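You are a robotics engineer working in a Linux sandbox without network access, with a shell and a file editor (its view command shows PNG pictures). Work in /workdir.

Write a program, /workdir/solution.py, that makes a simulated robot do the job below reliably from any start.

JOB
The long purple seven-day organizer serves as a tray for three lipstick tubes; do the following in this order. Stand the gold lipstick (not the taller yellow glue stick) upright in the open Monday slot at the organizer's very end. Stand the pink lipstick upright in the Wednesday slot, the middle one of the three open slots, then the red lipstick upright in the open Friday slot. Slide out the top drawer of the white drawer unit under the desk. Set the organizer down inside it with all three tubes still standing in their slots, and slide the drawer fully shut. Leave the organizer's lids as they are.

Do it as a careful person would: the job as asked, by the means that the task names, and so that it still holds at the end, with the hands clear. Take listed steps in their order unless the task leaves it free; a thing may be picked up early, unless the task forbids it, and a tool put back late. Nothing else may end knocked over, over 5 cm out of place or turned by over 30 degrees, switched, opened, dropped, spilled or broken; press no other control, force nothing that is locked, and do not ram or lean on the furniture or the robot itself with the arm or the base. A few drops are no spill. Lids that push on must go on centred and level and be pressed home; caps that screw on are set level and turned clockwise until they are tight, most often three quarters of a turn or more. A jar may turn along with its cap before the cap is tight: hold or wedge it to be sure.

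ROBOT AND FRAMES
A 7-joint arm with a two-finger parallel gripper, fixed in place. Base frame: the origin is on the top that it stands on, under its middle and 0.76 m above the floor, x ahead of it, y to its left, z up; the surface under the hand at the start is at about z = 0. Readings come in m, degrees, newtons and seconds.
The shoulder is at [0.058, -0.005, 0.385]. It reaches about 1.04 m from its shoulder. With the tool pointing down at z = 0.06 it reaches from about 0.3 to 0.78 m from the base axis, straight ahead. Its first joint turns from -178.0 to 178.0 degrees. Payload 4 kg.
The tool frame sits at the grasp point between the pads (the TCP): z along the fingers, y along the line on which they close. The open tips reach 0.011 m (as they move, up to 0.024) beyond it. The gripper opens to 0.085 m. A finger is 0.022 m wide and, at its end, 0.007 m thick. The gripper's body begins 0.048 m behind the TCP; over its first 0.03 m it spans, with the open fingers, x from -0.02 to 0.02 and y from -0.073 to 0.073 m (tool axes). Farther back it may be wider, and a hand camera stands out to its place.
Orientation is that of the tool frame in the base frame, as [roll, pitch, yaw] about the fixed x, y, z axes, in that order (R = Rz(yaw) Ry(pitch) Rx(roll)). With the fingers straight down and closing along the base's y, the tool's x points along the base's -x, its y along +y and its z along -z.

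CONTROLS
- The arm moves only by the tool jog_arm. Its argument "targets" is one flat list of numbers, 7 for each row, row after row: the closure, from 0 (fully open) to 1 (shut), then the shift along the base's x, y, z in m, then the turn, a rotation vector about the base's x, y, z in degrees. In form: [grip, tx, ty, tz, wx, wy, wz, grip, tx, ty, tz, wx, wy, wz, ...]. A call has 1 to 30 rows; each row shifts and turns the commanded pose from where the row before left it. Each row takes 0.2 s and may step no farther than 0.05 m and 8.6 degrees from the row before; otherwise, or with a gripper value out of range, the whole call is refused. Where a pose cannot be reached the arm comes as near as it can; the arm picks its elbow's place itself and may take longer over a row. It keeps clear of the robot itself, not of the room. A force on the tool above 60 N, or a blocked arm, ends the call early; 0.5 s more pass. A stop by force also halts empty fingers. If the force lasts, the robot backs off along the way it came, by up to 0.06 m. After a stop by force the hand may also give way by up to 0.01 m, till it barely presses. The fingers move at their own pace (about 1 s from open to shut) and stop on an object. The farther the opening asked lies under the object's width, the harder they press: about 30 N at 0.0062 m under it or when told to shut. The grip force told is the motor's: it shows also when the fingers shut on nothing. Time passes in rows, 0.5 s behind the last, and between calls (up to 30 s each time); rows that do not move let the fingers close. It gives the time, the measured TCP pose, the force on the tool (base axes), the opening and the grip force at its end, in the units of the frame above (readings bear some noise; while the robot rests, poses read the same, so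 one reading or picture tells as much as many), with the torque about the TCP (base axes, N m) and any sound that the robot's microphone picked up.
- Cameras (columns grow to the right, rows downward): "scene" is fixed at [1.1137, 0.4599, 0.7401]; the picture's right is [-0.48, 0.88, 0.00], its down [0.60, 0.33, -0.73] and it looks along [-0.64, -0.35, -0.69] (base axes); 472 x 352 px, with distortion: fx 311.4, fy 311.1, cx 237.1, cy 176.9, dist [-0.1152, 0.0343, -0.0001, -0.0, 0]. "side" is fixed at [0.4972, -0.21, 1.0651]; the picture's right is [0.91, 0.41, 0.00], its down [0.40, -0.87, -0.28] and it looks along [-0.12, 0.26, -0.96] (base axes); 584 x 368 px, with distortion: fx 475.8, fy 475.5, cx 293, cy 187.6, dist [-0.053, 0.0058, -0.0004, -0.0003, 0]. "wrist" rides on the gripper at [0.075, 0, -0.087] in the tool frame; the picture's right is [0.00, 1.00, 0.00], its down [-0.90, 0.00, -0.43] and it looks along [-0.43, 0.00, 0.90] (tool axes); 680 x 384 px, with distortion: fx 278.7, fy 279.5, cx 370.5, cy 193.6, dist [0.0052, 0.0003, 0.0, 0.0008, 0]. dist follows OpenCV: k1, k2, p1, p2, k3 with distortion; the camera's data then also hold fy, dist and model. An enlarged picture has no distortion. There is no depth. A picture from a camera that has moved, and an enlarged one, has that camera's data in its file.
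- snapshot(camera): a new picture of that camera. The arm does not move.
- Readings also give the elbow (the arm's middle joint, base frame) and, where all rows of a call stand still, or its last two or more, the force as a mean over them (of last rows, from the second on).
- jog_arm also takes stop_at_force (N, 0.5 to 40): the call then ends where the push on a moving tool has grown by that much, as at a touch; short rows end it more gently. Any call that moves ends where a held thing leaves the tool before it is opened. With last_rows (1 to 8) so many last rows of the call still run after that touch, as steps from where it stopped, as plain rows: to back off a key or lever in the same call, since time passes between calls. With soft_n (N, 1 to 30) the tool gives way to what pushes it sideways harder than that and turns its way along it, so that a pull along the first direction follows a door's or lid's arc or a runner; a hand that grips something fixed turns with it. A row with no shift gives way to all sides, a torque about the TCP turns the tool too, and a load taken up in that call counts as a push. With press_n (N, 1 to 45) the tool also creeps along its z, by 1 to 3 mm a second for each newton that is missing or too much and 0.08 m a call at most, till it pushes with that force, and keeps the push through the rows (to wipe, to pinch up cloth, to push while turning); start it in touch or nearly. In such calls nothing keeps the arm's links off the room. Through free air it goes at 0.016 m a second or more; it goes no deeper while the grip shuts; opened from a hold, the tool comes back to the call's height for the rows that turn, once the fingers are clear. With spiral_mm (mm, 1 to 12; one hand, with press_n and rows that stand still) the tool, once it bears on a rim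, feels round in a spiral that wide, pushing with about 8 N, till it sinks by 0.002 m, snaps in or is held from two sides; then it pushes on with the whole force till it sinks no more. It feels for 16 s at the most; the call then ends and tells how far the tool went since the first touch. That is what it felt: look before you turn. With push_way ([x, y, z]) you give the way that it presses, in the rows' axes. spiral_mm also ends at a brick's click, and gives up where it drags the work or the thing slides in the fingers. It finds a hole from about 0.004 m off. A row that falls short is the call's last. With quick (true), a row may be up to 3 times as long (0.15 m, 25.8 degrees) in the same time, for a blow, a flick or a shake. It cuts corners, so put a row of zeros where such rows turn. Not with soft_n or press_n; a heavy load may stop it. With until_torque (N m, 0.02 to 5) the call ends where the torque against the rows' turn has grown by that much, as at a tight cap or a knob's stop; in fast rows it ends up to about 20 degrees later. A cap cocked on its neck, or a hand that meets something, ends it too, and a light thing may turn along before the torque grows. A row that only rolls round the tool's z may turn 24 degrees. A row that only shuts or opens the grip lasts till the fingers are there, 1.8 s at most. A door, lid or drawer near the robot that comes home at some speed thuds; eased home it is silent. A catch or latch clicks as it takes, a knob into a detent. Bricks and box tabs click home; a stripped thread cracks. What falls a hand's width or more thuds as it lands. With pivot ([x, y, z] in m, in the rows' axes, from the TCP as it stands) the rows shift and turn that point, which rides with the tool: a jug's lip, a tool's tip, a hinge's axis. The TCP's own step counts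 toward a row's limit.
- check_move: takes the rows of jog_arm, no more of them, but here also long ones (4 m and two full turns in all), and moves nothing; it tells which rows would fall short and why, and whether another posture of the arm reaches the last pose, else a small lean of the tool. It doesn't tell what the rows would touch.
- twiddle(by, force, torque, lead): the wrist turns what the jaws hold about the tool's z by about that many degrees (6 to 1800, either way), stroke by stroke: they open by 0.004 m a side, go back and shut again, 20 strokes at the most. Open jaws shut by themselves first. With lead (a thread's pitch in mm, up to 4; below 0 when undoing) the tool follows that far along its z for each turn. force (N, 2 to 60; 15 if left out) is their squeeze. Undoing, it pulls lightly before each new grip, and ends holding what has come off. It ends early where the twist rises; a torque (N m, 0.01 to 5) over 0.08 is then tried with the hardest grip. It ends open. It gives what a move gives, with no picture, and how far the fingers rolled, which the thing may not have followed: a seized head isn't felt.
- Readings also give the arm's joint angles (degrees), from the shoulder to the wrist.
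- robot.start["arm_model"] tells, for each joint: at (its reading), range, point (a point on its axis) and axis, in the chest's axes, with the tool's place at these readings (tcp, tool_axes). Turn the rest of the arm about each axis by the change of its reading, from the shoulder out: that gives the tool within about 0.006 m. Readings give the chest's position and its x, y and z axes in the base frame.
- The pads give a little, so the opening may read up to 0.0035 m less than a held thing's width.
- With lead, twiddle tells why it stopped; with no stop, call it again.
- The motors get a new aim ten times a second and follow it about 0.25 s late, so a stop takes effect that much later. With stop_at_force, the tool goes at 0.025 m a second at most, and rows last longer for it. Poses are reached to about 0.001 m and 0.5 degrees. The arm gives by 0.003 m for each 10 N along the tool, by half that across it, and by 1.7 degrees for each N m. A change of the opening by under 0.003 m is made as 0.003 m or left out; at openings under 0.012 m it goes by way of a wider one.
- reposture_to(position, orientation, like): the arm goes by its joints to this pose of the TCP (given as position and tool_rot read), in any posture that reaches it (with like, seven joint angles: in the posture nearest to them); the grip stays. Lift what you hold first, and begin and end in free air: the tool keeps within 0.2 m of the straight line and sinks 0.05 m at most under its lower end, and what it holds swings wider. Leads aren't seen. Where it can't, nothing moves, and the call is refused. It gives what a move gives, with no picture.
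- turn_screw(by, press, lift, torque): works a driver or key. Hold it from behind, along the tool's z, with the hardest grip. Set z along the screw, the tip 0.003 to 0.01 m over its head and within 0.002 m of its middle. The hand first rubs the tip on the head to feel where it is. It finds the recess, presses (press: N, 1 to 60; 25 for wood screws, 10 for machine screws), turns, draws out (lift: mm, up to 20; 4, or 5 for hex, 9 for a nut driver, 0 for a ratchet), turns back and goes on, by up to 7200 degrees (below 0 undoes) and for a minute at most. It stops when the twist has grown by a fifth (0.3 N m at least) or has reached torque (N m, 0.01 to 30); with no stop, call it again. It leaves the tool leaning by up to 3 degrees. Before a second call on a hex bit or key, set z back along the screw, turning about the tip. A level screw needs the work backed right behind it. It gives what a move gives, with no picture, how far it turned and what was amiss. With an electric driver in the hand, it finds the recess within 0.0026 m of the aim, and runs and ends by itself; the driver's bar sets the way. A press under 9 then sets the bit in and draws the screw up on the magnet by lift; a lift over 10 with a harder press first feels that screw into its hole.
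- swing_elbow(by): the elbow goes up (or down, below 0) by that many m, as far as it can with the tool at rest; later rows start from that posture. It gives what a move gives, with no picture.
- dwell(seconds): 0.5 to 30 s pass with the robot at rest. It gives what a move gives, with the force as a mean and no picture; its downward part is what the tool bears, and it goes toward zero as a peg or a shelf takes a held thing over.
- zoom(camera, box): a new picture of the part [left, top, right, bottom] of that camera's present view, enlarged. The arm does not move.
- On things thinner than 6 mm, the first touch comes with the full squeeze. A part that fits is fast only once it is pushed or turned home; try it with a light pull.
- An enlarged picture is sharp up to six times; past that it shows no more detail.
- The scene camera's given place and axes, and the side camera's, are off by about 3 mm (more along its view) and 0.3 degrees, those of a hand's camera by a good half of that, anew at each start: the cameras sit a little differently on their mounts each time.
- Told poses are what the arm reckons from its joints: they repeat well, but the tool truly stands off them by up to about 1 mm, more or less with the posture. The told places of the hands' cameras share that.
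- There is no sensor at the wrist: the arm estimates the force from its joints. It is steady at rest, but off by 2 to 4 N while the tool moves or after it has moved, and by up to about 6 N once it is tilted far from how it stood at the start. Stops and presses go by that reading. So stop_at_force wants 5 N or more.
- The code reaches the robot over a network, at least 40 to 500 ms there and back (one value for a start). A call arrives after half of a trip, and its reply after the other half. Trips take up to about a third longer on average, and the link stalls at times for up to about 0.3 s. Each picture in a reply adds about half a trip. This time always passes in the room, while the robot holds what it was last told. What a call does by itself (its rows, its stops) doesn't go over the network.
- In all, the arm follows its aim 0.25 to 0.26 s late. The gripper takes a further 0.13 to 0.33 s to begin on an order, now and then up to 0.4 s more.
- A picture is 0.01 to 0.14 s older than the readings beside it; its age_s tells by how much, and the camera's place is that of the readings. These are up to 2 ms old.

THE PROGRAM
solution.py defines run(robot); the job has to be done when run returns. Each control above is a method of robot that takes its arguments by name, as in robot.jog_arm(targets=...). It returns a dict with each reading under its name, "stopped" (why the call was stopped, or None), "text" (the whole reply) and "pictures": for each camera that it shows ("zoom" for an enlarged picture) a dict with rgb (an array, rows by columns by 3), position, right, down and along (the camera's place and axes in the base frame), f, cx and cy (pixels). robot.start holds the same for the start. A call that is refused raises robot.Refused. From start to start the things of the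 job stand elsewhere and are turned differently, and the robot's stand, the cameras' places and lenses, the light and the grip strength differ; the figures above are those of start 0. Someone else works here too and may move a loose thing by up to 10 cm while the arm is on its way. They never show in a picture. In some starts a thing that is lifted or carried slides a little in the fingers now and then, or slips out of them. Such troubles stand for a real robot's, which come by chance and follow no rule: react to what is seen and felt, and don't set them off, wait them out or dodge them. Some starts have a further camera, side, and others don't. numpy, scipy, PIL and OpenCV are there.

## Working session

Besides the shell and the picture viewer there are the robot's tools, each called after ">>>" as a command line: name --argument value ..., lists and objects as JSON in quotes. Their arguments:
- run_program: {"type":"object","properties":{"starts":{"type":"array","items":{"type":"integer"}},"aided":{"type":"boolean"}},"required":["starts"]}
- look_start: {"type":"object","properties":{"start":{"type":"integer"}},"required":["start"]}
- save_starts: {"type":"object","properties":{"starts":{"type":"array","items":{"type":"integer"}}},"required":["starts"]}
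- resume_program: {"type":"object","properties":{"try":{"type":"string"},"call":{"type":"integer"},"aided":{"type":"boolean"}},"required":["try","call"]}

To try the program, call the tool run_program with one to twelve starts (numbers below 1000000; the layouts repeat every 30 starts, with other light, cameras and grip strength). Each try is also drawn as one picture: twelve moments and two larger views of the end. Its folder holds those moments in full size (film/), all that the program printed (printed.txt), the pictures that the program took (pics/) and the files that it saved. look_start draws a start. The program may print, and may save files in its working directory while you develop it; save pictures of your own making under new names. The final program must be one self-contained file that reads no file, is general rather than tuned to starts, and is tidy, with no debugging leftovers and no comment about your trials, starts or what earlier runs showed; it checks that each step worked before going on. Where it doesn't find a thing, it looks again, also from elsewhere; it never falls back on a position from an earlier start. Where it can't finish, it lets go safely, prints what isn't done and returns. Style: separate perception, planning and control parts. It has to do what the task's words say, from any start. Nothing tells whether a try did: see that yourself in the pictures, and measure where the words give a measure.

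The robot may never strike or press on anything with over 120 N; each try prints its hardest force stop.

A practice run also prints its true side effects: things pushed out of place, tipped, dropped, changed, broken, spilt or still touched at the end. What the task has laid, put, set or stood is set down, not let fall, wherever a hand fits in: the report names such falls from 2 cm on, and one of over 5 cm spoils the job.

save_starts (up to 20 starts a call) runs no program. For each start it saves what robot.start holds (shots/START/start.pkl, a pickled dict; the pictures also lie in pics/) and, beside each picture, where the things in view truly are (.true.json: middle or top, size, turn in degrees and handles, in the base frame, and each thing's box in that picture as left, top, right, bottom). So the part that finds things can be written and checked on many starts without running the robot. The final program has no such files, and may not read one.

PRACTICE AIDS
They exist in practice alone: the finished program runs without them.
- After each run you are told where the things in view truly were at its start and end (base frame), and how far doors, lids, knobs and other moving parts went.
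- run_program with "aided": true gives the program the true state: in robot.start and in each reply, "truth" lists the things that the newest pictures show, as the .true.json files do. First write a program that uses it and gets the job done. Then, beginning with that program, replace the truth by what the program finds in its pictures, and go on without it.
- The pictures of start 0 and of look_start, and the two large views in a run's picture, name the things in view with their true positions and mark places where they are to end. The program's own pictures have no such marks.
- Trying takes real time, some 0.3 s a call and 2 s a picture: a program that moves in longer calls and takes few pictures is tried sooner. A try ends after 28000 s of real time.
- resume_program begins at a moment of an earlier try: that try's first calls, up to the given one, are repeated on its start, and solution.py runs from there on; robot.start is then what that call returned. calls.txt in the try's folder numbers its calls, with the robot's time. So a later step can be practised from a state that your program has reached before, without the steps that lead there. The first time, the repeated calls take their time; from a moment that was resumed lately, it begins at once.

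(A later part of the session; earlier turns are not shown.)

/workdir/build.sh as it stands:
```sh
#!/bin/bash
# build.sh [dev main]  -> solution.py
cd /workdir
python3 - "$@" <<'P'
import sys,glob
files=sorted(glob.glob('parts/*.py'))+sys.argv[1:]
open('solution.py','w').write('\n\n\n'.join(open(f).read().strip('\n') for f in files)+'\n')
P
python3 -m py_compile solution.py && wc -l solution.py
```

View /workdir/runs/062_start906/film.png

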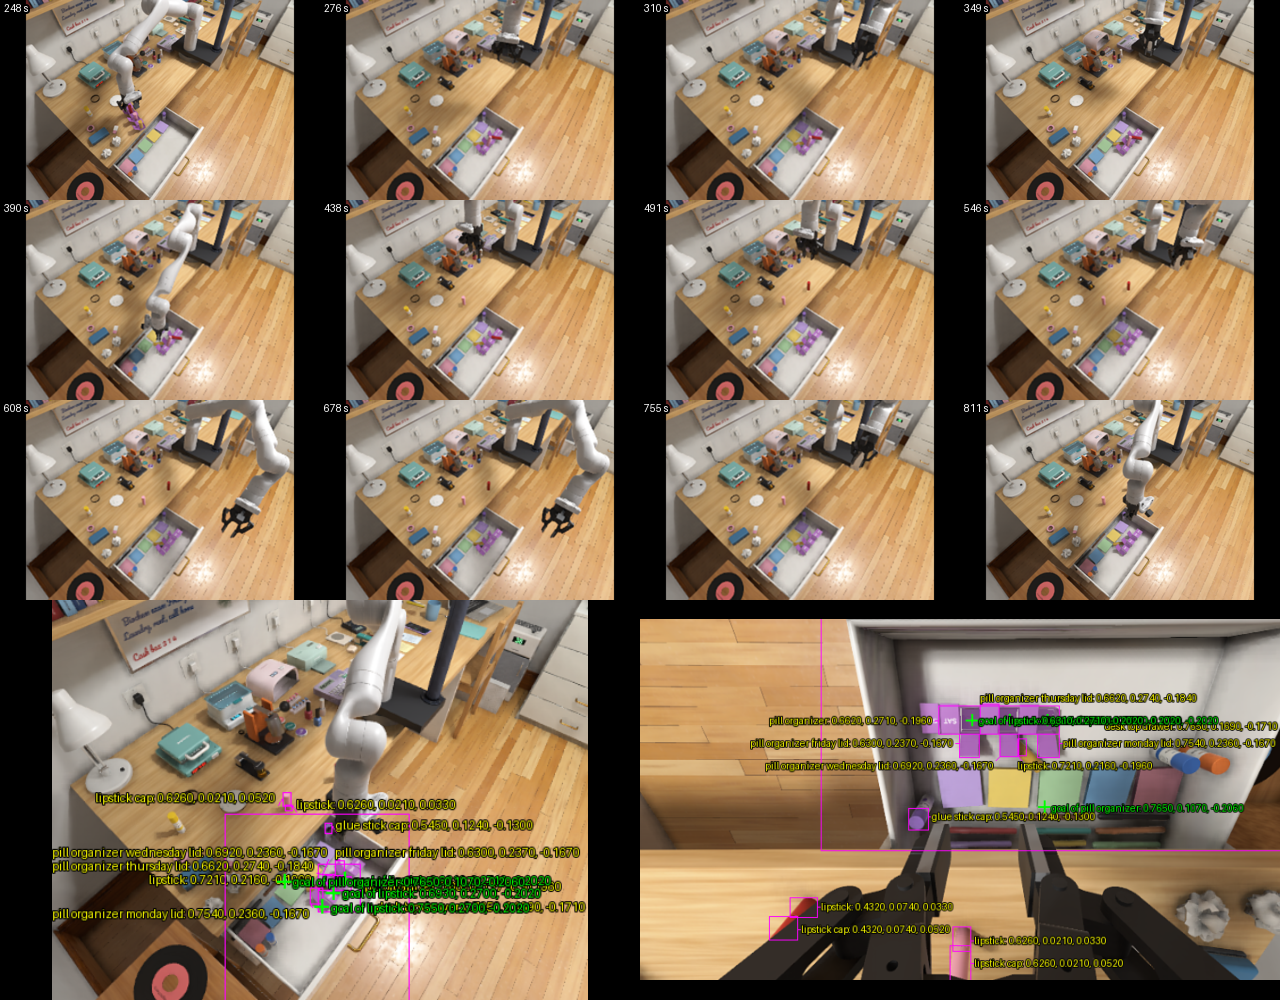

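```bash
cd /workdir && grep -v "^   \|PIC" runs/062_start906/log.txt | cut -c1-150 | sed -n 1,110p
```

```text
269 straighten<survey 5 [0.6625, 0.2712, 0.2499] [-180, -2, 0] F [0, 1, 1] w 0.0616 0 [27, 55, 8, 47, -6, 76, -22] 
271 straighten<survey 2 [0.6615, 0.2723, 0.2495] [-180, -2, 0] F [0, 0, 0] w 0.0616 0 [27, 55, 8, 48, -6, 76, -22] 
272 straighten<survey 5 [0.6616, 0.2723, 0.3502] [-180, -2, 0] F [0, 0, 0] w 0.0616 0 [27, 54, 8, 32, -6, 93, -23] 
275 straighten<survey 8 [0.4623, 0.1899, 0.3496] [180, -2, 0] F [2, 1, -1] w 0.0616 0 [32, 20, 9, 92, -3, 66, -22] 
276 REPOSTURE True [0.463, 0.19, 0.35] [24, 21, -2, 90, 0, 68, -3] None
278 survey 2 [0.4625, 0.1898, 0.3503] [-180, 0, 22] F [-1, -1, 0] w 0.0203 0 [24, 21, -2, 91, 0, 68, -3] 
280 survey 6 [0.536, 0.3257, 0.3496] [180, -20, 22] F [0, 0, 0] w 0.0203 0 [37, 26, -1, 86, 8, 49, -19] 
281 survey 2 [0.5362, 0.3261, 0.3424] [-180, -20, 22] F [0, 0, 1] w 0.0203 0 [36, 26, -1, 88, 7, 47, -19] 
284 survey 8 [0.5929, 0.132, 0.3429] [-180, -20, 22] F [1, 2, 1] w 0.0203 0 [8, 23, -5, 94, -2, 44, 11] 
286 survey 8 [0.3883, 0.1581, 0.3423] [180, -20, 22] F [1, 2, 0] w 0.0203 0 [18, 0, -9, 124, 3, 37, -7] 
## Trouble: there is no clear way to a close look
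295 let_go<recover 1 [0.388, 0.1581, 0.342] [180, -20, 22] F [1, 1, 0] w 0.0203 0 [18, 0, -9, 124, 3, 37, -7] 
299 look_at_drawer<read_drawer 13 [0.6227, 0.5244, 0.3428] [180, -30, 0] F [1, 1, 0] w 0.0203 0 [52, 57, -1, 34, 26, 72, -57] 
301 look_at_drawer<read_drawer 10 [0.6237, 0.5241, 0.0285] [-180, -30, 0] F [1, 1, 0] w 0.0203 0 [54, 77, 6, 49, 28, 39, -73] 
304 straighten<recover 8 [0.6235, 0.5243, 0.2505] [-180, -30, 0] F [-1, 2, 0] w 0.0203 0 [52, 59, 1, 46, 26, 58, -62] 
305 straighten<recover 2 [0.6252, 0.5242, 0.2503] [-180, -30, 0] F [0, 1, 2] w 0.0203 0 [52, 59, 1, 46, 26, 58, -62] 
307 straighten<recover 5 [0.6242, 0.5241, 0.3494] [-180, -30, 0] F [1, 1, -1] w 0.0203 0 [52, 56, 0, 34, 24, 72, -55] 
310 straighten<recover 10 [0.3827, 0.3225, 0.3508] [-180, -30, 0] F [0, 1, 0] w 0.0203 0 [65, 14, 4, 110, 36, 46, -84] 
314 REPOSTURE True [0.382, 0.321, 0.35] [44, 23, -1, 89, 0, 69, -5] None
317 look_at<inspect_tray 10 [0.6593, 0.261, 0.3502] [-180, 0, 89] F [0, -1, 0] w 0.0203 0 [21, 55, -9, 30, 7, 96, 64] 
320 look_at<inspect_tray 13 [0.6593, 0.2615, -0.0511] [180, 0, 89] F [0, 0, 1] w 0.0203 0 [21, 80, -6, 51, 9, 50, 61] 
326 straighten<survey 10 [0.659, 0.2615, 0.2493] [180, 0, 89] F [0, 0, 0] w 0.0203 0 [20, 56, -9, 47, 8, 78, 62] 
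327 straighten<survey 2 [0.6591, 0.2616, 0.2495] [180, 0, 89] F [0, 0, 0] w 0.0203 0 [21, 56, -9, 47, 8, 78, 62] 
328 straighten<survey 5 [0.6591, 0.2619, 0.3505] [180, 0, 89] F [1, 0, 1] w 0.0203 0 [22, 54, -9, 31, 8, 95, 63] 
331 straighten<survey 8 [0.4646, 0.184, 0.3499] [180, 0, 89] F [1, -2, 1] w 0.0203 0 [17, 22, -10, 91, 4, 68, 61] 
335 REPOSTURE True [0.465, 0.184, 0.35] [23, 21, -1, 90, 0, 68, -3] None
337 survey 7 [0.5345, 0.3297, 0.3503] [180, -20, 23] F [1, 1, 1] w 0.0203 0 [37, 26, -1, 87, 8, 48, -19] 
338 survey 2 [0.5342, 0.3284, 0.3425] [180, -20, 23] F [0, 1, -1] w 0.0203 0 [37, 26, -1, 88, 8, 46, -19] 
340 survey 8 [0.5914, 0.1371, 0.3421] [-180, -20, 22] F [0, 1, 1] w 0.0203 0 [9, 23, -5, 93, -2, 44, 11] 
343 survey 8 [0.3874, 0.1608, 0.3431] [-180, -20, 22] F [2, 0, -2] w 0.0203 0 [18, 0, -9, 123, 3, 37, -7] 
352 look_at<inspect_tube 10 [0.6689, 0.2586, 0.342] [180, 0, 51] F [1, 1, 0] w 0.0203 0 [21, 57, -9, 27, 8, 96, 26] 
356 look_at<inspect_tube 12 [0.6696, 0.2588, -0.0416] [180, 0, 51] F [0, 0, 2] w 0.0203 0 [20, 80, -7, 48, 9, 52, 24] 
359 look_at<inspect_tube 10 [0.6644, 0.2667, -0.0413] [-180, 0, -8] F [0, 0, 0] w 0.0203 0 [25, 79, 4, 50, -6, 51, -29] 
364 look_at<inspect_tube 11 [0.6161, 0.2835, -0.0409] [180, 0, 55] F [0, 0, 0] w 0.0203 0 [23, 75, -8, 61, 11, 44, 22] 
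366 look_at<inspect_tube 2 [0.6162, 0.2825, -0.0517] [180, 0, 55] F [0, 2, 2] w 0.0203 0 [23, 76, -8, 61, 12, 43, 22] 
369 look_at<inspect_tube 10 [0.6111, 0.2921, -0.0511] [-180, 0, -5] F [0, -1, 0] w 0.0203 0 [30, 76, 4, 61, -7, 44, -28] 
375 look_at<inspect_tube 14 [0.7266, 0.2021, -0.0505] [180, 0, 86] F [1, 0, 1] w 0.0203 0 [14, 87, -14, 32, 16, 62, 64] 
376 look_at<inspect_tube 2 [0.728, 0.2009, -0.0729] [180, 0, 86] F [1, 0, 1] w 0.0203 0 [14, 90, -14, 29, 16, 62, 65] 
378 look_at<inspect_tube 4 [0.7278, 0.2013, -0.0119] [180, 0, 86] F [1, 0, 0] w 0.0203 0 [13, 83, -14, 35, 16, 63, 64] 
383 look_at<inspect_tube 21 [0.7215, 0.2202, -0.0123] [-180, 0, -54] F [0, 0, 0] w 0.0203 0 [20, 82, 8, 34, -9, 64, -69] 
384 look_at<inspect_tube 2 [0.7225, 0.2194, -0.0319] [180, 0, -54] F [0, 0, 0] w 0.0203 0 [20, 85, 8, 33, -9, 63, -69] 
392 hover_over_tube<take_tube 2 [0.7224, 0.2195, -0.0314] [180, 0, -54] F [0, 0, 1] w 0.0403 0 [20, 84, 8, 33, -9, 62, -69] 
395 hover_over_tube<take_tube 12 [0.6536, 0.2622, -0.0313] [176, -23, 19] F [0, 0, 0] w 0.0403 0 [31, 69, 7, 85, 17, 5, -28] 
396 hover_over_tube<take_tube 4 [0.6559, 0.2605, -0.0787] [177, -22, 18] F [0, 0, 1] w 0.0403 0 [31, 75, 7, 81, 16, 3, -29] 
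398 take_tube<seat_tube 3 [0.6548, 0.2614, -0.0882] [176, -22, 19] F [0, 1, 2] w 0.0403 0 [31, 76, 7, 80, 17, 3, -28] 
401 take_tube<seat_tube_NEAR2 12 [0.6548, 0.2609, -0.1383] [176, -22, 19] F [1, 1, 0] w 0.0403 0 [32, 83, 9, 76, 15, 1, -29] 
403 take_tube<seat_tube_NEAR2 2 [0.6545, 0.2607, -0.138] [176, -22, 19] F [1, 1, 2] w 0.0212 30 [32, 83, 9, 76, 15, 1, -29] 
405 take_tube<seat_tube_NEAR10 6 [0.6542, 0.2608, -0.0978] [176, -22, 18] F [0, 2, -2] w 0.0212 30 [32, 78, 8, 80, 15, 2, -29] 
409 set_tube_aside<seat_tube 11 [0.6542, 0.2609, 0.1165] [176, -22, 18] F [0, 2, -1] w 0.0212 30 [28, 52, 3, 88, 16, 19, -23] 
412 set_tube_aside<seat_tube 13 [0.6273, 0.0214, 0.1168] [-180, 15, 3] F [1, 0, -1] w 0.0212 30 [-1, 64, -8, 57, 8, 75, -3] 
414 set_tube_aside<seat_tube 4 [0.6267, 0.0213, 0.0961] [180, 15, 3] F [1, -1, 1] w 0.0212 30 [-1, 65, -8, 57, 8, 73, -3] 
417 set_tube_aside<seat_tube 23 [0.6276, 0.0213, 0.0734] [-180, 15, 3] F [-1, -1, 1] w 0.0212 30 [-1, 68, -8, 57, 8, 71, -3] ['stopped in row 14: the 
419 release_tube<set_tube_aside 2 [0.6277, 0.0213, 0.0734] [-180, 15, 3] F [-1, -1, 0] w 0.0344 0 [-1, 68, -8, 57, 8, 71, -3] 
420 release_tube<set_tube_aside 4 [0.6276, 0.0211, 0.0694] [-180, 15, 3] F [1, -1, 1] w 0.0344 0 [-1, 68, -8, 57, 8, 71, -3] 
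422 release_tube<set_tube_aside 7 [0.6275, 0.0217, 0.1046] [-180, 15, 3] F [0, -2, -1] w 0.0344 0 [-1, 65, -8, 57, 7, 74, -3] 
424 release_tube<set_tube_aside 5 [0.6278, 0.0218, 0.1396] [-180, 15, 3] F [2, 0, 0] w 0.0344 0 [-1, 62, -8, 56, 7, 77, -3] 
426 straighten<seat_tube 5 [0.6272, 0.0216, 0.2504] [-180, 15, 3] F [0, -1, 1] w 0.0344 0 [-1, 55, -8, 50, 6, 90, -2] 
427 straighten<seat_tube 2 [0.628, 0.0219, 0.2496] [-180, 15, 3] F [0, -1, 0] w 0.0344 0 [-1, 55, -8, 49, 6, 91, -2] 
428 straighten<seat_tube 5 [0.6276, 0.0217, 0.3503] [-180, 15, 3] F [0, 0, -1] w 0.0344 0 [0, 53, -8, 36, 6, 106, -1] 
430 straighten<seat_tube 6 [0.4993, 0.017, 0.3495] [180, 15, 3] F [0, -1, 1] w 0.0344 0 [-3, 32, -9, 76, 4, 87, -3] 
432 REPOSTURE True [0.499, 0.017, 0.35] [2, 21, -1, 92, 0, 68, 0] None
439 hover_over_tube<take_tube 2 [0.4993, 0.0174, 0.3498] [180, 0, 2] F [-1, 0, 0] w 0.0292 0 [2, 21, -1, 92, 0, 68, 0] 
443 hover_over_tube<take_tube 12 [0.6113, 0.3161, 0.351] [-180, -1, -70] F [0, 1, 0] w 0.0292 0 [34, 50, 13, 40, -9, 91, -96] 
446 hover_over_tube<take_tube 14 [0.6123, 0.3158, -0.0961] [180, -1, -70] F [1, 0, 0] w 0.0292 0 [34, 83, 10, 53, -14, 45, -93] 
449 take_tube<seat_tube 3 [0.612, 0.315, -0.1052] [180, -1, -70] F [1, 0, 1] w 0.0292 0 [34, 84, 10, 53, -14, 45, -93] 
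452 take_tube<seat_tube_NEAR1 12 [0.6133, 0.3133, -0.155] [180, -1, -70] F [0, -1, 0] w 0.0292 0 [34, 90, 10, 47, -14, 44, -93] 
454 take_tube<seat_tube_NEAR1 2 [0.6131, 0.3133, -0.1552] [-180, -1, -70] F [-1, 0, 0] w 0.0212 30 [34, 90, 10, 48, -14, 43, -93] 
456 take_tube<seat_tube_NEAR4 6 [0.6125, 0.3142, -0.1151] [-180, -1, -70] F [0, 0, -1] w 0.0212 30 [34, 85, 11, 52, -14, 44, -93] 
460 set_tube_aside<seat_tube 12 [0.6128, 0.3138, 0.1078] [-180, -1, -70] F [0, -1, 0] w 0.0212 31 [36, 62, 13, 61, -12, 58, -93] 
466 set_tube_aside<seat_tube 26 [0.4351, 0.0906, 0.108] [-179, 77, 81] F [1, -3, 1] w 0.0212 30 [41, 81, -3, 68, 39, 102, 18] 
468 set_tube_aside<seat_tube 4 [0.4354, 0.0906, 0.0875] [-179, 77, 81] F [0, -2, 3] w 0.0212 30 [41, 84, -2, 66, 39, 102, 18] 
471 set_tube_aside<seat_tube 23 [0.4357, 0.0907, 0.0657] [-179, 77, 81] F [-1, -2, 3] w 0.0212 30 [41, 87, -2, 63, 39, 102, 17] ['stopped in row 13: t
473 release_tube<set_tube_aside 2 [0.4357, 0.0907, 0.0657] [-179, 77, 81] F [-1, -2, 3] w 0.034 0 [41, 87, -2, 63, 39, 102, 18] 
474 release_tube<set_tube_aside 4 [0.4353, 0.0902, 0.0621] [-179, 77, 81] F [0, -3, 2] w 0.034 0 [41, 87, -2, 62, 39, 102, 17] 
476 release_tube<set_tube_aside 7 [0.4353, 0.0902, 0.0967] [-179, 77, 81] F [-1, -1, 2] w 0.034 0 [41, 83, -2, 66, 39, 102, 18] 
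478 release_tube<set_tube_aside 5 [0.4354, 0.0902, 0.1319] [-179, 77, 81] F [1, -2, 1] w 0.034 0 [41, 78, -2, 70, 39, 103, 18] 
480 straighten<seat_tube 5 [0.4351, 0.0905, 0.2504] [-179, 77, 81] F [0, -2, 1] w 0.034 0 [41, 65, -2, 76, 40, 109, 23] 
481 straighten<seat_tube 2 [0.4351, 0.0905, 0.2491] [-179, 77, 81] F [0, -2, 3] w 0.034 0 [41, 65, -2, 76, 40, 109, 23] 
483 straighten<seat_tube 5 [0.4353, 0.0902, 0.3509] [-179, 77, 81] F [0, -2, 2] w 0.034 0 [47, 54, 10, 77, 37, 111, 36] 
484 straighten<seat_tube 4 [0.4903, 0.101, 0.3491] [-178, 77, 81] F [-1, -2, 1] w 0.034 0 [48, 61, 19, 64, 37, 113, 47] 
487 REPOSTURE True [0.489, 0.101, 0.35] [13, 21, 0, 91, 0, 68, -2] None
## Trouble: there is no clear way to the gold tube
492 let_go<recover 1 [0.4892, 0.1014, 0.3499] [-180, 0, 12] F [1, 0, 0] w 0.034 0 [13, 21, 0, 91, 0, 68, -2] 
495 look_at_drawer<read_drawer 14 [0.6234, 0.5244, 0.3496] [180, -30, 0] F [1, 2, -1] w 0.034 0 [54, 57, 10, 33, 16, 72, -53] 
498 look_at_drawer<read_drawer 11 [0.6239, 0.524, 0.0287] [180, -30, 0] F [0, 1, 1] w 0.034 0 [57, 77, 15, 50, 17, 37, -68] 
501 straighten<recover 8 [0.6234, 0.5238, 0.2515] [180, -30, 0] F [0, 0, -1] w 0.034 0 [56, 59, 12, 47, 16, 56, -58] 
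502 straighten<recover 2 [0.6247, 0.5237, 0.2497] [-180, -30, 0] F [0, 1, 0] w 0.034 0 [56, 59, 12, 47, 16, 56, -58] 
503 straighten<recover 5 [0.6243, 0.5238, 0.3505] [-180, -30, 0] F [1, 1, 0] w 0.034 0 [55, 56, 11, 34, 14, 70, -52] 
506 straighten<recover 10 [0.3823, 0.321, 0.3495] [-180, -30, 0] F [2, 1, -1] w 0.034 0 [75, 14, 16, 111, 32, 45, -81] 
511 REPOSTURE True [0.382, 0.322, 0.35] [45, 23, 0, 88, 0, 69, -4] None
514 look_at<inspect_tray 10 [0.6586, 0.2613, 0.3499] [180, 0, 89] F [0, 1, 1] w 0.034 0 [22, 54, -8, 32, 6, 94, 63] 
517 look_at<inspect_tray 12 [0.6589, 0.2623, -0.0495] [-180, 0, 89] F [1, 0, -1] w 0.034 0 [21, 80, -6, 51, 7, 50, 62] 
## Trouble: there is no clear way to the gold tube
527 let_go<recover 20 [0.659, 0.2616, 0.1591] [-180, 0, 89] F [0, 1, 1] w 0.034 0 [21, 61, -7, 53, 7, 67, 62] 
531 look_at_drawer<read_drawer 15 [0.6239, 0.5238, 0.1593] [180, -30, 0] F [0, 1, -1] w 0.034 0 [64, 67, 33, 51, -8, 47, -50] 
533 look_at_drawer<read_drawer 6 [0.6232, 0.5241, 0.0284] [180, -30, 0] F [1, 1, 0] w 0.034 0 [64, 79, 33, 50, -10, 38, -54] 
535 straighten<recover 8 [0.6226, 0.5246, 0.2506] [180, -30, 0] F [-1, 0, 0] w 0.034 0 [63, 61, 33, 47, -7, 56, -48] 
536 straighten<recover 2 [0.6241, 0.5243, 0.2495] [180, -30, 0] F [-1, 0, -1] w 0.034 0 [63, 61, 33, 47, -7, 56, -48] 
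538 straighten<recover 5 [0.6238, 0.5239, 0.3512] [180, -30, 0] F [1, 0, 0] w 0.034 0 [60, 58, 33, 34, -6, 71, -46] 
542 straighten<recover 10 [0.383, 0.3212, 0.3495] [180, -30, 0] F [1, 0, 1] w 0.034 0 [81, 14, 23, 111, 29, 44, -78] 
546 REPOSTURE True [0.383, 0.322, 0.35] [46, 23, 1, 88, 0, 69, -4] None
549 look_at<inspect_tray 10 [0.6603, 0.262, 0.3491] [-180, 0, 89] F [0, -1, 1] w 0.034 0 [22, 55, -7, 29, 6, 96, 64] 
552 look_at<inspect_tray 13 [0.6607, 0.2627, -0.0515] [180, 0, 90] F [0, 0, 1] w 0.034 0 [21, 80, -6, 50, 8, 50, 62] 
## Trouble: there is no clear way to the gold tube
562 let_go<recover 20 [0.6599, 0.2625, 0.1606] [180, 0, 90] F [1, 0, -1] w 0.034 0 [21, 60, -6, 53, 6, 66, 63] 
566 look_at_drawer<read_drawer 15 [0.6242, 0.5239, 0.1609] [180, -30, 0] F [0, -1, 0] w 0.034 0 [64, 67, 34, 51, -8, 47, -50] 
568 look_at_drawer<read_drawer 6 [0.6228, 0.524, 0.028] [-180, -30, 0] F [1, 1, 0] w 0.034 0 [63, 79, 32, 50, -10, 37, -54] 
571 straighten<recover 8 [0.6229, 0.5238, 0.2509] [-180, -30, 0] F [0, 0, 0] w 0.034 0 [63, 61, 34, 47, -8, 56, -47] 
572 straighten<recover 2 [0.6228, 0.5241, 0.2489] [-180, -30, 0] F [1, 1, 0] w 0.034 0 [63, 61, 34, 47, -8, 56, -47] 
574 straighten<recover 5 [0.6228, 0.5241, 0.3504] [-180, -30, 0] F [1, 2, 0] w 0.034 0 [60, 58, 34, 34, -7, 71, -46] 
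```

```bash
cd /workdir && ./build.sh && awk 'length>120' solution.py | wc -l; grep -n -i "truth\|pickle\|open(['\"]\|SEED_X\|debug\|trial\|TODO" solution.py; python3 -m pyflakes solution.py 2>&1 | head; md5sum solution.py; cp solution.py old/solution_063.py; cp -r parts old/parts_063
```

```text
1802 solution.py
0
python3.13: No module named pyflakes
610725c1373161e4ce9ed1829371af62  solution.py
```

>>> run_program --starts '[1501,1503,1504,1505,1507,1509,1510,1511,1513,1514,1516,1518]'

```text
start 1501: the program ran to its end; ended at 437 s after 205 calls; force stops 0; side effects: none; picture: runs/063_start1501/film.png
truly, at the start (base frame, m): lipstick middle [0.49, -0.05, 0.033], turned 0.0 degrees; pill organizer Monday cell top [0.632, 0.11, 0.004], turned -13.0 degrees; lipstick middle [0.65, -0.06, 0.033], turned 0.0 degrees; pill organizer Wednesday cell top [0.693, 0.096, 0.004], turned -13.0 degrees; lipstick middle [0.47, 0.04, 0.033], turned 0.0 degrees; pill organizer Friday cell top [0.753, 0.082, 0.004], turned -13.0 degrees; desk top drawer middle [0.765, -0.13, -0.171], slid to 0.0 (shut 0.0, open 0.447); pill organizer middle [0.723, 0.089, 0.01], turned -13.0 degrees; lipstick cap middle [0.47, 0.04, 0.052], turned 0.0 degrees; pill organizer monday lid middle [0.64, 0.143, 0.039], turned to 125.0 degrees (shut 0.0, open 125.0); pill organizer tuesday lid middle [0.662, 0.1, 0.022], turned to -0.0 degrees (shut 0.0, open 125.0); pill organizer wednesday lid middle [0.7, 0.129, 0.039], turned to 125.0 degrees (shut 0.0, open 125.0); lipstick cap middle [0.49, -0.05, 0.052], turned 0.0 degrees; pill organizer thursday lid middle [0.722, 0.086, 0.022], turned to -0.0 degrees (shut 0.0, open 125.0); pill organizer friday lid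 middle [0.761, 0.115, 0.039], turned to 125.0 degrees (shut 0.0, open 125.0); lipstick cap middle [0.65, -0.06, 0.052], turned 0.0 degrees
truly, at the end (base frame, m): desk top drawer middle [0.765, -0.13, -0.171], slid to 0.0 (shut 0.0, open 0.447); pill organizer middle [0.666, -0.032, -0.196], turned 0.0 degrees; pill organizer wednesday lid middle [0.635, 0.002, -0.167], turned to 125.0 degrees (shut 0.0, open 125.0); pill organizer monday lid middle [0.573, 0.002, -0.167], turned to 125.0 degrees (shut 0.0, open 125.0); pill organizer friday lid middle [0.697, 0.002, -0.167], turned to 125.0 degrees (shut 0.0, open 125.0); lipstick cap middle [0.639, -0.031, -0.151], turned 88.0 degrees; lipstick cap middle [0.574, -0.03, -0.151], turned 43.0 degrees; lipstick cap middle [0.698, -0.031, -0.151], turned 88.0 degrees; eraser middle [0.87, 0.01, 0.006], turned -150.0 degrees; crumpled paper middle [0.919, 0.076, 0.023], turned 40.0 degrees; pill organizer tuesday lid middle [0.604, -0.035, -0.184], turned to -0.0 degrees (shut 0.0, open 125.0); pill organizer thursday lid middle [0.666, -0.035, -0.184], turned to -0.0 degrees (shut 0.0, open 125.0); pill organizer saturday lid middle [0.728, -0.035, -0.184], turned to -0.0 degrees (shut 0.0, open 125.0); pill organizer sunday lid middle [0.759, -0.035, -0.184], turned to -0.0 degrees (shut 0.0, open 125.0); blank coaster middle [0.72, -0.14, 0.003], turned 0.0 degrees; seal embosser lever middle [0.58, -0.168, 0.046], turned to -0.0 degrees (shut 0.0, open 7.0)
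truly, parts that move: desk top drawer slides from 0 (shut) to 447 (open) mm: 0 at the start, 0 to 299.6 on the way, 0 at the end; pill organizer monday lid turns from 0 (shut) to 125 (open) degrees: 125 at the start, 125 to 125 on the way, 125 at the end; pill organizer tuesday lid turns from 0 (shut) to 125 (open) degrees: -0 at the start, -0 to -0 on the way, -0 at the end; pill organizer wednesday lid turns from 0 (shut) to 125 (open) degrees: 125 at the start, 125 to 125 on the way, 125 at the end; pill organizer thursday lid turns from 0 (shut) to 125 (open) degrees: -0 at the start, -0 to -0 on the way, -0 at the end; pill organizer friday lid turns from 0 (shut) to 125 (open) degrees: 125 at the start, 125 to 125 on the way, 125 at the end; pill organizer saturday lid turns from 0 (shut) to 125 (open) degrees: -0 at the start, -0 to -0 on the way, -0 at the end; seal embosser lever turns from 0 (shut) to 7 (open) degrees: -0 at the start, -0 to -0 on the way, -0 at the end
The job is done.

start 1503: the program ran to its end; ended at 486 s after 267 calls; force stops 0; side effects: none; picture: runs/063_start1503/film.png
truly, at the start (base frame, m): lipstick middle [0.39, -0.05, 0.033], turned 0.0 degrees; pill organizer Monday cell top [0.486, 0.08, 0.004], turned -22.0 degrees; lipstick middle [0.55, -0.06, 0.033], turned 0.0 degrees; pill organizer Wednesday cell top [0.543, 0.057, 0.004], turned -22.0 degrees; lipstick middle [0.37, 0.04, 0.033], turned 0.0 degrees; pill organizer Friday cell top [0.601, 0.033, 0.004], turned -22.0 degrees; desk top drawer middle [0.665, -0.13, -0.171], slid to 0.0 (shut 0.0, open 0.447); pill organizer middle [0.572, 0.045, 0.01], turned -22.0 degrees; pill organizer monday lid middle [0.499, 0.112, 0.039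], turned to 125.0 degrees (shut 0.0, open 125.0); pill organizer wednesday lid middle [0.556, 0.088, 0.039], turned to 125.0 degrees (shut 0.0, open 125.0); lipstick cap middle [0.37, 0.04, 0.052], turned 0.0 degrees; pill organizer tuesday lid middle [0.513, 0.066, 0.022], turned to -0.0 degrees (shut 0.0, open 125.0); pill organizer friday lid middle [0.614, 0.065, 0.039], turned to 125.0 degrees (shut 0.0, open 125.0); pill organizer thursday lid middle [0.571, 0.042, 0.022], turned to -0.0 degrees (shut 0.0, open 125.0); lipstick cap middle [0.39, -0.05, 0.052], turned 0.0 degrees; lipstick cap middle [0.55, -0.06, 0.052], turned 0.0 degrees
truly, at the end (base frame, m): lipstick middle [0.474, -0.034, -0.169], turned 83.0 degrees; lipstick middle [0.535, -0.033, -0.169], turned 83.0 degrees; lipstick middle [0.601, -0.033, -0.169], turned 83.0 degrees; desk top drawer middle [0.665, -0.13, -0.171], slid to 0.0 (shut 0.0, open 0.447); pill organizer middle [0.567, -0.033, -0.196], turned 0.0 degrees; pill organizer wednesday lid middle [0.535, 0.001, -0.167], turned to 125.0 degrees (shut 0.0, open 125.0); pill organizer monday lid middle [0.473, 0.0, -0.167], turned to 125.0 degrees (shut 0.0, open 125.0); pill organizer friday lid middle [0.597, 0.001, -0.167], turned to 125.0 degrees (shut 0.0, open 125.0); lipstick cap middle [0.535, -0.033, -0.151], turned 83.0 degrees; lipstick cap middle [0.474, -0.034, -0.151], turned 83.0 degrees; lipstick cap middle [0.601, -0.033, -0.151], turned 83.0 degrees; eraser middle [0.77, 0.01, 0.006], turned -150.0 degrees; crumpled paper middle [0.819, 0.076, 0.023], turned 40.0 degrees; pill organizer tuesday lid middle [0.505, -0.037, -0.184], turned to -0.0 degrees (shut 0.0, open 125.0); pill organizer thursday lid middle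 [0.567, -0.036, -0.184], turned to -0.0 degrees (shut 0.0, open 125.0); pill organizer saturday lid middle [0.629, -0.036, -0.184], turned to -0.0 degrees (shut 0.0, open 125.0)
truly, parts that move: desk top drawer slides from 0 (shut) to 447 (open) mm: 0 at the start, 0 to 300.7 on the way, 0 at the end; pill organizer monday lid turns from 0 (shut) to 125 (open) degrees: 125 at the start, 125 to 125 on the way, 125 at the end; pill organizer wednesday lid turns from 0 (shut) to 125 (open) degrees: 125 at the start, 125 to 125 on the way, 125 at the end; pill organizer tuesday lid turns from 0 (shut) to 125 (open) degrees: -0 at the start, -0 to -0 on the way, -0 at the end; pill organizer friday lid turns from 0 (shut) to 125 (open) degrees: 125 at the start, 125 to 125 on the way, 125 at the end; pill organizer thursday lid turns from 0 (shut) to 125 (open) degrees: -0 at the start, -0 to -0 on the way, -0 at the end; badge press lever turns from 0 (shut) to 21 (open) degrees: -0 at the start, -0 to -0 on the way, -0 at the end; seal embosser lever turns from 0 (shut) to 7 (open) degrees: -0 at the start, -0 to -0 on the way, -0 at the end
Trouble: the fingers have lost what they held
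The job is done.

start 1504: the program ran to its end; ended at 350 s after 204 calls; force stops 0; side effects: none; picture: runs/063_start1504/film.png
truly, at the start (base frame, m): lipstick middle [0.44, -0.05, 0.033], turned 0.0 degrees; pill organizer Monday cell top [0.707, 0.097, 0.004], turned -153.0 degrees; lipstick middle [0.6, -0.06, 0.033], turned 0.0 degrees; pill organizer Wednesday cell top [0.652, 0.069, 0.004], turned -153.0 degrees; lipstick middle [0.42, 0.04, 0.033], turned 0.0 degrees; pill organizer Friday cell top [0.596, 0.041, 0.004], turned -153.0 degrees; desk top drawer middle [0.715, -0.13, -0.171], slid to 0.0 (shut 0.0, open 0.447); pill organizer middle [0.624, 0.055, 0.01], turned -153.0 degrees; badge press lever middle [0.38, -0.207, 0.117], turned to -0.0 degrees (shut 0.0, open 21.0); seal embosser lever middle [0.53, -0.168, 0.046], turned to -0.0 degrees (shut 0.0, open 7.0); badge press middle [0.38, -0.25, 0.07], turned 180.0 degrees; seal embosser middle [0.53, -0.19, 0.02], turned 180.0 degrees; heat press start button middle [0.575, -0.338, 0.017], slid to -0.0 (shut 0.0, open 0.002); lipstick cap middle [0.44, -0.05, 0.052], turned 0.0 degrees; jewelry cleaner lid middle [0.359, -0.48, 0.094], turned to -0.0 degrees (shut 0.0, open 105.0); silver ring middle [0.42, -0.365, 0.004], turned -180.0 degrees
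truly, at the end (base frame, m): desk top drawer middle [0.715, -0.13, -0.171], slid to 0.0 (shut 0.0, open 0.447); pill organizer middle [0.613, -0.03, -0.196], turned -180.0 degrees; lipstick cap middle [0.585, -0.03, -0.151], turned -87.0 degrees; lipstick cap middle [0.645, -0.031, -0.151], turned -42.0 degrees; eraser middle [0.82, 0.01, 0.006], turned -150.0 degrees; pill organizer saturday lid middle [0.551, -0.028, -0.184], turned to -0.0 degrees (shut 0.0, open 125.0); crumpled paper middle [0.869, 0.076, 0.023], turned 40.0 degrees; pill organizer thursday lid middle [0.613, -0.027, -0.184], turned to -0.0 degrees (shut 0.0, open 125.0); pill organizer sunday lid middle [0.52, -0.028, -0.184], turned to -0.0 degrees (shut 0.0, open 125.0); lipstick cap middle [0.706, -0.03, -0.151], turned 93.0 degrees; pill organizer tuesday lid middle [0.675, -0.027, -0.184], turned to -0.0 degrees (shut 0.0, open 125.0); pill organizer friday lid middle [0.582, -0.064, -0.167], turned to 125.0 degrees (shut 0.0, open 125.0); pill organizer wednesday lid middle [0.644, -0.064, -0.167], turned to 125.0 degrees (shut 0.0, open 125.0); pill organizer monday lid middle [0.706, -0.063, -0.167], turned to 125.0 degrees (shut 0.0, open 125.0); blank coaster middle [0.67, -0.14, 0.003], turned 0.0 degrees; seal embosser lever middle [0.53, -0.168, 0.046], turned to -0.0 degrees (shut 0.0, open 7.0)
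truly, parts that move: desk top drawer slides from 0 (shut) to 447 (open) mm: 0 at the start, 0 to 300.1 on the way, 0 at the end; badge press lever turns from 0 (shut) to 21 (open) degrees: -0 at the start, -0 to -0 on the way, -0 at the end; seal embosser lever turns from 0 (shut) to 7 (open) degrees: -0 at the start, -0 to -0 on the way, -0 at the end; heat press start button slides from 0 (shut) to 2 (open) mm: -0 at the start, -0 to -0 on the way, -0 at the end; jewelry cleaner lid turns from 0 (shut) to 105 (open) degrees: -0 at the start, -0 to -0 on the way, -0 at the end; jewelry cleaner start button slides from 0 (shut) to 2 (open) mm: -0 at the start, -0 to -0 on the way, -0 at the end; pill organizer friday lid turns from 0 (shut) to 125 (open) degrees: 125 at the start, 125 to 125 on the way, 125 at the end; pill organizer saturday lid turns from 0 (shut) to 125 (open) degrees: -0 at the start, -0 to -0 on the way, -0 at the end
The job is done.

start 1505: the program ran to its end; ended at 377 s after 205 calls; force stops 0; side effects: none; picture: runs/063_start1505/film.png
truly, at the start (base frame, m): lipstick middle [0.49, -0.05, 0.033], turned 0.0 degrees; pill organizer Monday cell top [0.522, 0.064, 0.004], turned -5.0 degrees; lipstick middle [0.65, -0.06, 0.033], turned 0.0 degrees; pill organizer Wednesday cell top [0.584, 0.058, 0.004], turned -5.0 degrees; lipstick middle [0.47, 0.04, 0.033], turned 0.0 degrees; pill organizer Friday cell top [0.646, 0.052, 0.004], turned -5.0 degrees; desk top drawer middle [0.765, -0.13, -0.171], slid to 0.0 (shut 0.0, open 0.447); pill organizer middle [0.615, 0.055, 0.01], turned -5.0 degrees; pill organizer monday lid middle [0.526, 0.098, 0.039], turned to 125.0 degrees (shut 0.0, open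 125.0); lipstick cap middle [0.47, 0.04, 0.052], turned 0.0 degrees; pill organizer wednesday lid middle [0.587, 0.092, 0.039], turned to 125.0 degrees (shut 0.0, open 125.0); pill organizer tuesday lid middle [0.553, 0.058, 0.022], turned to -0.0 degrees (shut 0.0, open 125.0); lipstick cap middle [0.49, -0.05, 0.052], turned 0.0 degrees; pill organizer friday lid middle [0.649, 0.086, 0.039], turned to 125.0 degrees (shut 0.0, open 125.0); pill organizer thursday lid middle [0.615, 0.052, 0.022], turned to -0.0 degrees (shut 0.0, open 125.0)
truly, at the end (base frame, m): lipstick middle [0.573, -0.029, -0.169], turned 81.0 degrees; lipstick middle [0.635, -0.029, -0.169], turned 96.0 degrees; desk top drawer middle [0.765, -0.13, -0.171], slid to 0.0 (shut 0.0, open 0.447); pill organizer middle [0.666, -0.03, -0.196], turned 0.0 degrees; pill organizer wednesday lid middle [0.634, 0.004, -0.167], turned to 125.0 degrees (shut 0.0, open 125.0); pill organizer monday lid middle [0.572, 0.004, -0.167], turned to 125.0 degrees (shut 0.0, open 125.0); pill organizer friday lid middle [0.696, 0.005, -0.167], turned to 125.0 degrees (shut 0.0, open 125.0); lipstick cap middle [0.635, -0.029, -0.151], turned 96.0 degrees; lipstick cap middle [0.573, -0.029, -0.151], turned 81.0 degrees; lipstick cap middle [0.697, -0.031, -0.151], turned -54.0 degrees; eraser middle [0.87, 0.01, 0.006], turned -150.0 degrees; crumpled paper middle [0.919, 0.076, 0.023], turned 40.0 degrees; pill organizer tuesday lid middle [0.604, -0.033, -0.184], turned to -0.0 degrees (shut 0.0, open 125.0); pill organizer thursday lid middle [0.666, -0.033, -0.184], turned to 0.0 degrees (shut 0.0, open 125.0); pill organizer saturday lid middle [0.728, -0.032, -0.184], turned to -0.0 degrees (shut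 0.0, open 125.0); pill organizer sunday lid middle [0.759, -0.032, -0.184], turned to -0.0 degrees (shut 0.0, open 125.0)
truly, parts that move: desk top drawer slides from 0 (shut) to 447 (open) mm: 0 at the start, 0 to 300.6 on the way, 0 at the end; pill organizer monday lid turns from 0 (shut) to 125 (open) degrees: 125 at the start, 125 to 125 on the way, 125 at the end; pill organizer wednesday lid turns from 0 (shut) to 125 (open) degrees: 125 at the start, 125 to 125 on the way, 125 at the end; pill organizer tuesday lid turns from 0 (shut) to 125 (open) degrees: -0 at the start, -0 to -0 on the way, -0 at the end; pill organizer friday lid turns from 0 (shut) to 125 (open) degrees: 125 at the start, 125 to 125 on the way, 125 at the end; pill organizer thursday lid turns from 0 (shut) to 125 (open) degrees: -0 at the start, -0 to 0.1 on the way, 0 at the end; pill organizer saturday lid turns from 0 (shut) to 125 (open) degrees: -0 at the start, -0 to -0 on the way, -0 at the end; badge press lever turns from 0 (shut) to 21 (open) degrees: -0 at the start, -0 to -0 on the way, -0 at the end
The job is done.

start 1507: the program ran to its end; ended at 379 s after 207 calls; force stops 0; side effects: none; picture: runs/063_start1507/film.png
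truly, at the start (base frame, m): lipstick middle [0.44, -0.05, 0.033], turned 0.0 degrees; pill organizer Monday cell top [0.528, 0.06, 0.004], turned -16.0 degrees; lipstick middle [0.6, -0.06, 0.033], turned 0.0 degrees; pill organizer Wednesday cell top [0.587, 0.043, 0.004], turned -16.0 degrees; lipstick middle [0.42, 0.04, 0.033], turned 0.0 degrees; pill organizer Friday cell top [0.647, 0.025, 0.004], turned -16.0 degrees; desk top drawer middle [0.715, -0.13, -0.171], slid to 0.0 (shut 0.0, open 0.447); pill organizer middle [0.617, 0.034, 0.01], turned -16.0 degrees; pill organizer monday lid middle [0.537, 0.092, 0.039], turned to 125.0 degrees (shut 0.0, open 125.0); pill organizer wednesday lid middle [0.597, 0.075, 0.039], turned to 125.0 degrees (shut 0.0, open 125.0); lipstick cap middle [0.42, 0.04, 0.052], turned 0.0 degrees; pill organizer tuesday lid middle [0.557, 0.048, 0.022], turned to -0.0 degrees (shut 0.0, open 125.0); pill organizer friday lid middle [0.656, 0.058, 0.039], turned to 125.0 degrees (shut 0.0, open 125.0); pill organizer thursday lid middle [0.616, 0.031, 0.022], turned to -0.0 degrees (shut 0.0, open 125.0); lipstick cap middle [0.44, -0.05, 0.052], turned 0.0 degrees; lipstick cap middle [0.6, -0.06, 0.052], turned 0.0 degrees
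truly, at the end (base frame, m): lipstick middle [0.523, -0.032, -0.169], turned 92.0 degrees; lipstick middle [0.647, -0.03, -0.169], turned 92.0 degrees; desk top drawer middle [0.715, -0.13, -0.171], slid to 0.0 (shut 0.0, open 0.447); pill organizer middle [0.616, -0.032, -0.196], turned 1.0 degrees; pill organizer wednesday lid middle [0.585, 0.001, -0.167], turned to 125.0 degrees (shut 0.0, open 125.0); pill organizer monday lid middle [0.523, 0.0, -0.167], turned to 125.0 degrees (shut 0.0, open 125.0); pill organizer friday lid middle [0.647, 0.002, -0.167], turned to 125.0 degrees (shut 0.0, open 125.0); lipstick cap middle [0.586, -0.033, -0.151], turned 92.0 degrees; lipstick cap middle [0.523, -0.032, -0.151], turned 92.0 degrees; lipstick cap middle [0.647, -0.03, -0.151], turned 92.0 degrees; eraser middle [0.82, 0.01, 0.006], turned -150.0 degrees; crumpled paper middle [0.869, 0.076, 0.023], turned 40.0 degrees; pill organizer tuesday lid middle [0.554, -0.036, -0.184], turned to -0.0 degrees (shut 0.0, open 125.0); pill organizer thursday lid middle [0.616, -0.035, -0.184], turned to -0.0 degrees (shut 0.0, open 125.0); pill organizer saturday lid middle [0.678, -0.034, -0.184], turned to -0.0 degrees (shut 0.0, open 125.0); pill organizer sunday lid middle [0.709, -0.034, -0.184], turned to -0.0 degrees (shut 0.0, open 125.0)
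truly, parts that move: desk top drawer slides from 0 (shut) to 447 (open) mm: 0 at the start, 0 to 301.3 on the way, 0 at the end; pill organizer monday lid turns from 0 (shut) to 125 (open) degrees: 125 at the start, 125 to 125 on the way, 125 at the end; pill organizer wednesday lid turns from 0 (shut) to 125 (open) degrees: 125 at the start, 125 to 125 on the way, 125 at the end; pill organizer tuesday lid turns from 0 (shut) to 125 (open) degrees: -0 at the start, -0 to -0 on the way, -0 at the end; pill organizer friday lid turns from 0 (shut) to 125 (open) degrees: 125 at the start, 125 to 125 on the way, 125 at the end; pill organizer thursday lid turns from 0 (shut) to 125 (open) degrees: -0 at the start, -0 to -0 on the way, -0 at the end; badge press lever turns from 0 (shut) to 21 (open) degrees: -0 at the start, -0 to -0 on the way, -0 at the end; seal embosser lever turns from 0 (shut) to 7 (open) degrees: -0 at the start, -0 to -0 on the way, -0 at the end
The job is done.

start 1509: the program ran to its end; ended at 435 s after 204 calls; force stops 0; side effects: none; picture: runs/063_start1509/film.png
truly, at the start (base frame, m): lipstick middle [0.44, -0.05, 0.033], turned 0.0 degrees; pill organizer Monday cell top [0.684, 0.069, 0.004], turned -168.0 degrees; lipstick middle [0.6, -0.06, 0.033], turned 0.0 degrees; pill organizer Wednesday cell top [0.623, 0.056, 0.004], turned -168.0 degrees; lipstick middle [0.42, 0.04, 0.033], turned 0.0 degrees; pill organizer Friday cell top [0.563, 0.044, 0.004], turned -168.0 degrees; desk top drawer middle [0.715, -0.13, -0.171], slid to 0.0 (shut 0.0, open 0.447); pill organizer middle [0.593, 0.05, 0.01], turned -168.0 degrees; badge press lever middle [0.38, -0.207, 0.117], turned to -0.0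 degrees (shut 0.0, open 21.0); lipstick cap middle [0.44, -0.05, 0.052], turned 0.0 degrees; seal embosser lever middle [0.53, -0.168, 0.046], turned to -0.0 degrees (shut 0.0, open 7.0); lipstick cap middle [0.6, -0.06, 0.052], turned 0.0 degrees; pill organizer friday lid middle [0.57, 0.01, 0.039], turned to 125.0 degrees (shut 0.0, open 125.0); lipstick cap middle [0.42, 0.04, 0.052], turned 0.0 degrees; pill organizer sunday lid middle [0.501, 0.034, 0.022], turned to -0.0 degrees (shut 0.0, open 125.0); pill organizer saturday lid middle [0.532, 0.04, 0.022], turned to -0.0 degrees (shut 0.0, open 125.0)
truly, at the end (base frame, m): desk top drawer middle [0.715, -0.13, -0.171], slid to 0.0 (shut 0.0, open 0.447); pill organizer middle [0.615, -0.032, -0.196], turned 180.0 degrees; lipstick cap middle [0.588, -0.032, -0.151], turned 93.0 degrees; lipstick cap middle [0.65, -0.034, -0.151], turned -87.0 degrees; eraser middle [0.82, 0.01, 0.006], turned -150.0 degrees; crumpled paper middle [0.869, 0.076, 0.023], turned 40.0 degrees; pill organizer saturday lid middle [0.553, -0.029, -0.184], turned to -0.0 degrees (shut 0.0, open 125.0); pill organizer thursday lid middle [0.615, -0.029, -0.184], turned to -0.0 degrees (shut 0.0, open 125.0); pill organizer sunday lid middle [0.522, -0.029, -0.184], turned to -0.0 degrees (shut 0.0, open 125.0); lipstick cap middle [0.705, -0.035, -0.151], turned -116.0 degrees; pill organizer tuesday lid middle [0.677, -0.03, -0.184], turned to -0.0 degrees (shut 0.0, open 125.0); pill organizer friday lid middle [0.584, -0.066, -0.167], turned to 125.0 degrees (shut 0.0, open 125.0); pill organizer wednesday lid middle [0.646, -0.066, -0.167], turned to 125.0 degrees (shut 0.0, open 125.0); pill organizer monday lid middle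 [0.708, -0.067, -0.167], turned to 125.0 degrees (shut 0.0, open 125.0); blank coaster middle [0.67, -0.14, 0.003], turned 0.0 degrees; seal embosser lever middle [0.53, -0.168, 0.046], turned to -0.0 degrees (shut 0.0, open 7.0)
truly, parts that move: desk top drawer slides from 0 (shut) to 447 (open) mm: 0 at the start, 0 to 300.5 on the way, 0 at the end; badge press lever turns from 0 (shut) to 21 (open) degrees: -0 at the start, -0 to -0 on the way, -0 at the end; seal embosser lever turns from 0 (shut) to 7 (open) degrees: -0 at the start, -0 to -0 on the way, -0 at the end; pill organizer friday lid turns from 0 (shut) to 125 (open) degrees: 125 at the start, 125 to 125 on the way, 125 at the end; pill organizer sunday lid turns from 0 (shut) to 125 (open) degrees: -0 at the start, -0 to -0 on the way, -0 at the end; pill organizer saturday lid turns from 0 (shut) to 125 (open) degrees: -0 at the start, -0 to -0 on the way, -0 at the end; pill organizer wednesday lid turns from 0 (shut) to 125 (open) degrees: 125 at the start, 125 to 125 on the way, 125 at the end; pill organizer thursday lid turns from 0 (shut) to 125 (open) degrees: -0 at the start, -0 to -0 on the way, -0 at the end
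The job is done.

start 1510: the program ran to its end; ended at 378 s after 230 calls; force stops 0; side effects: none; picture: runs/063_start1510/film.png
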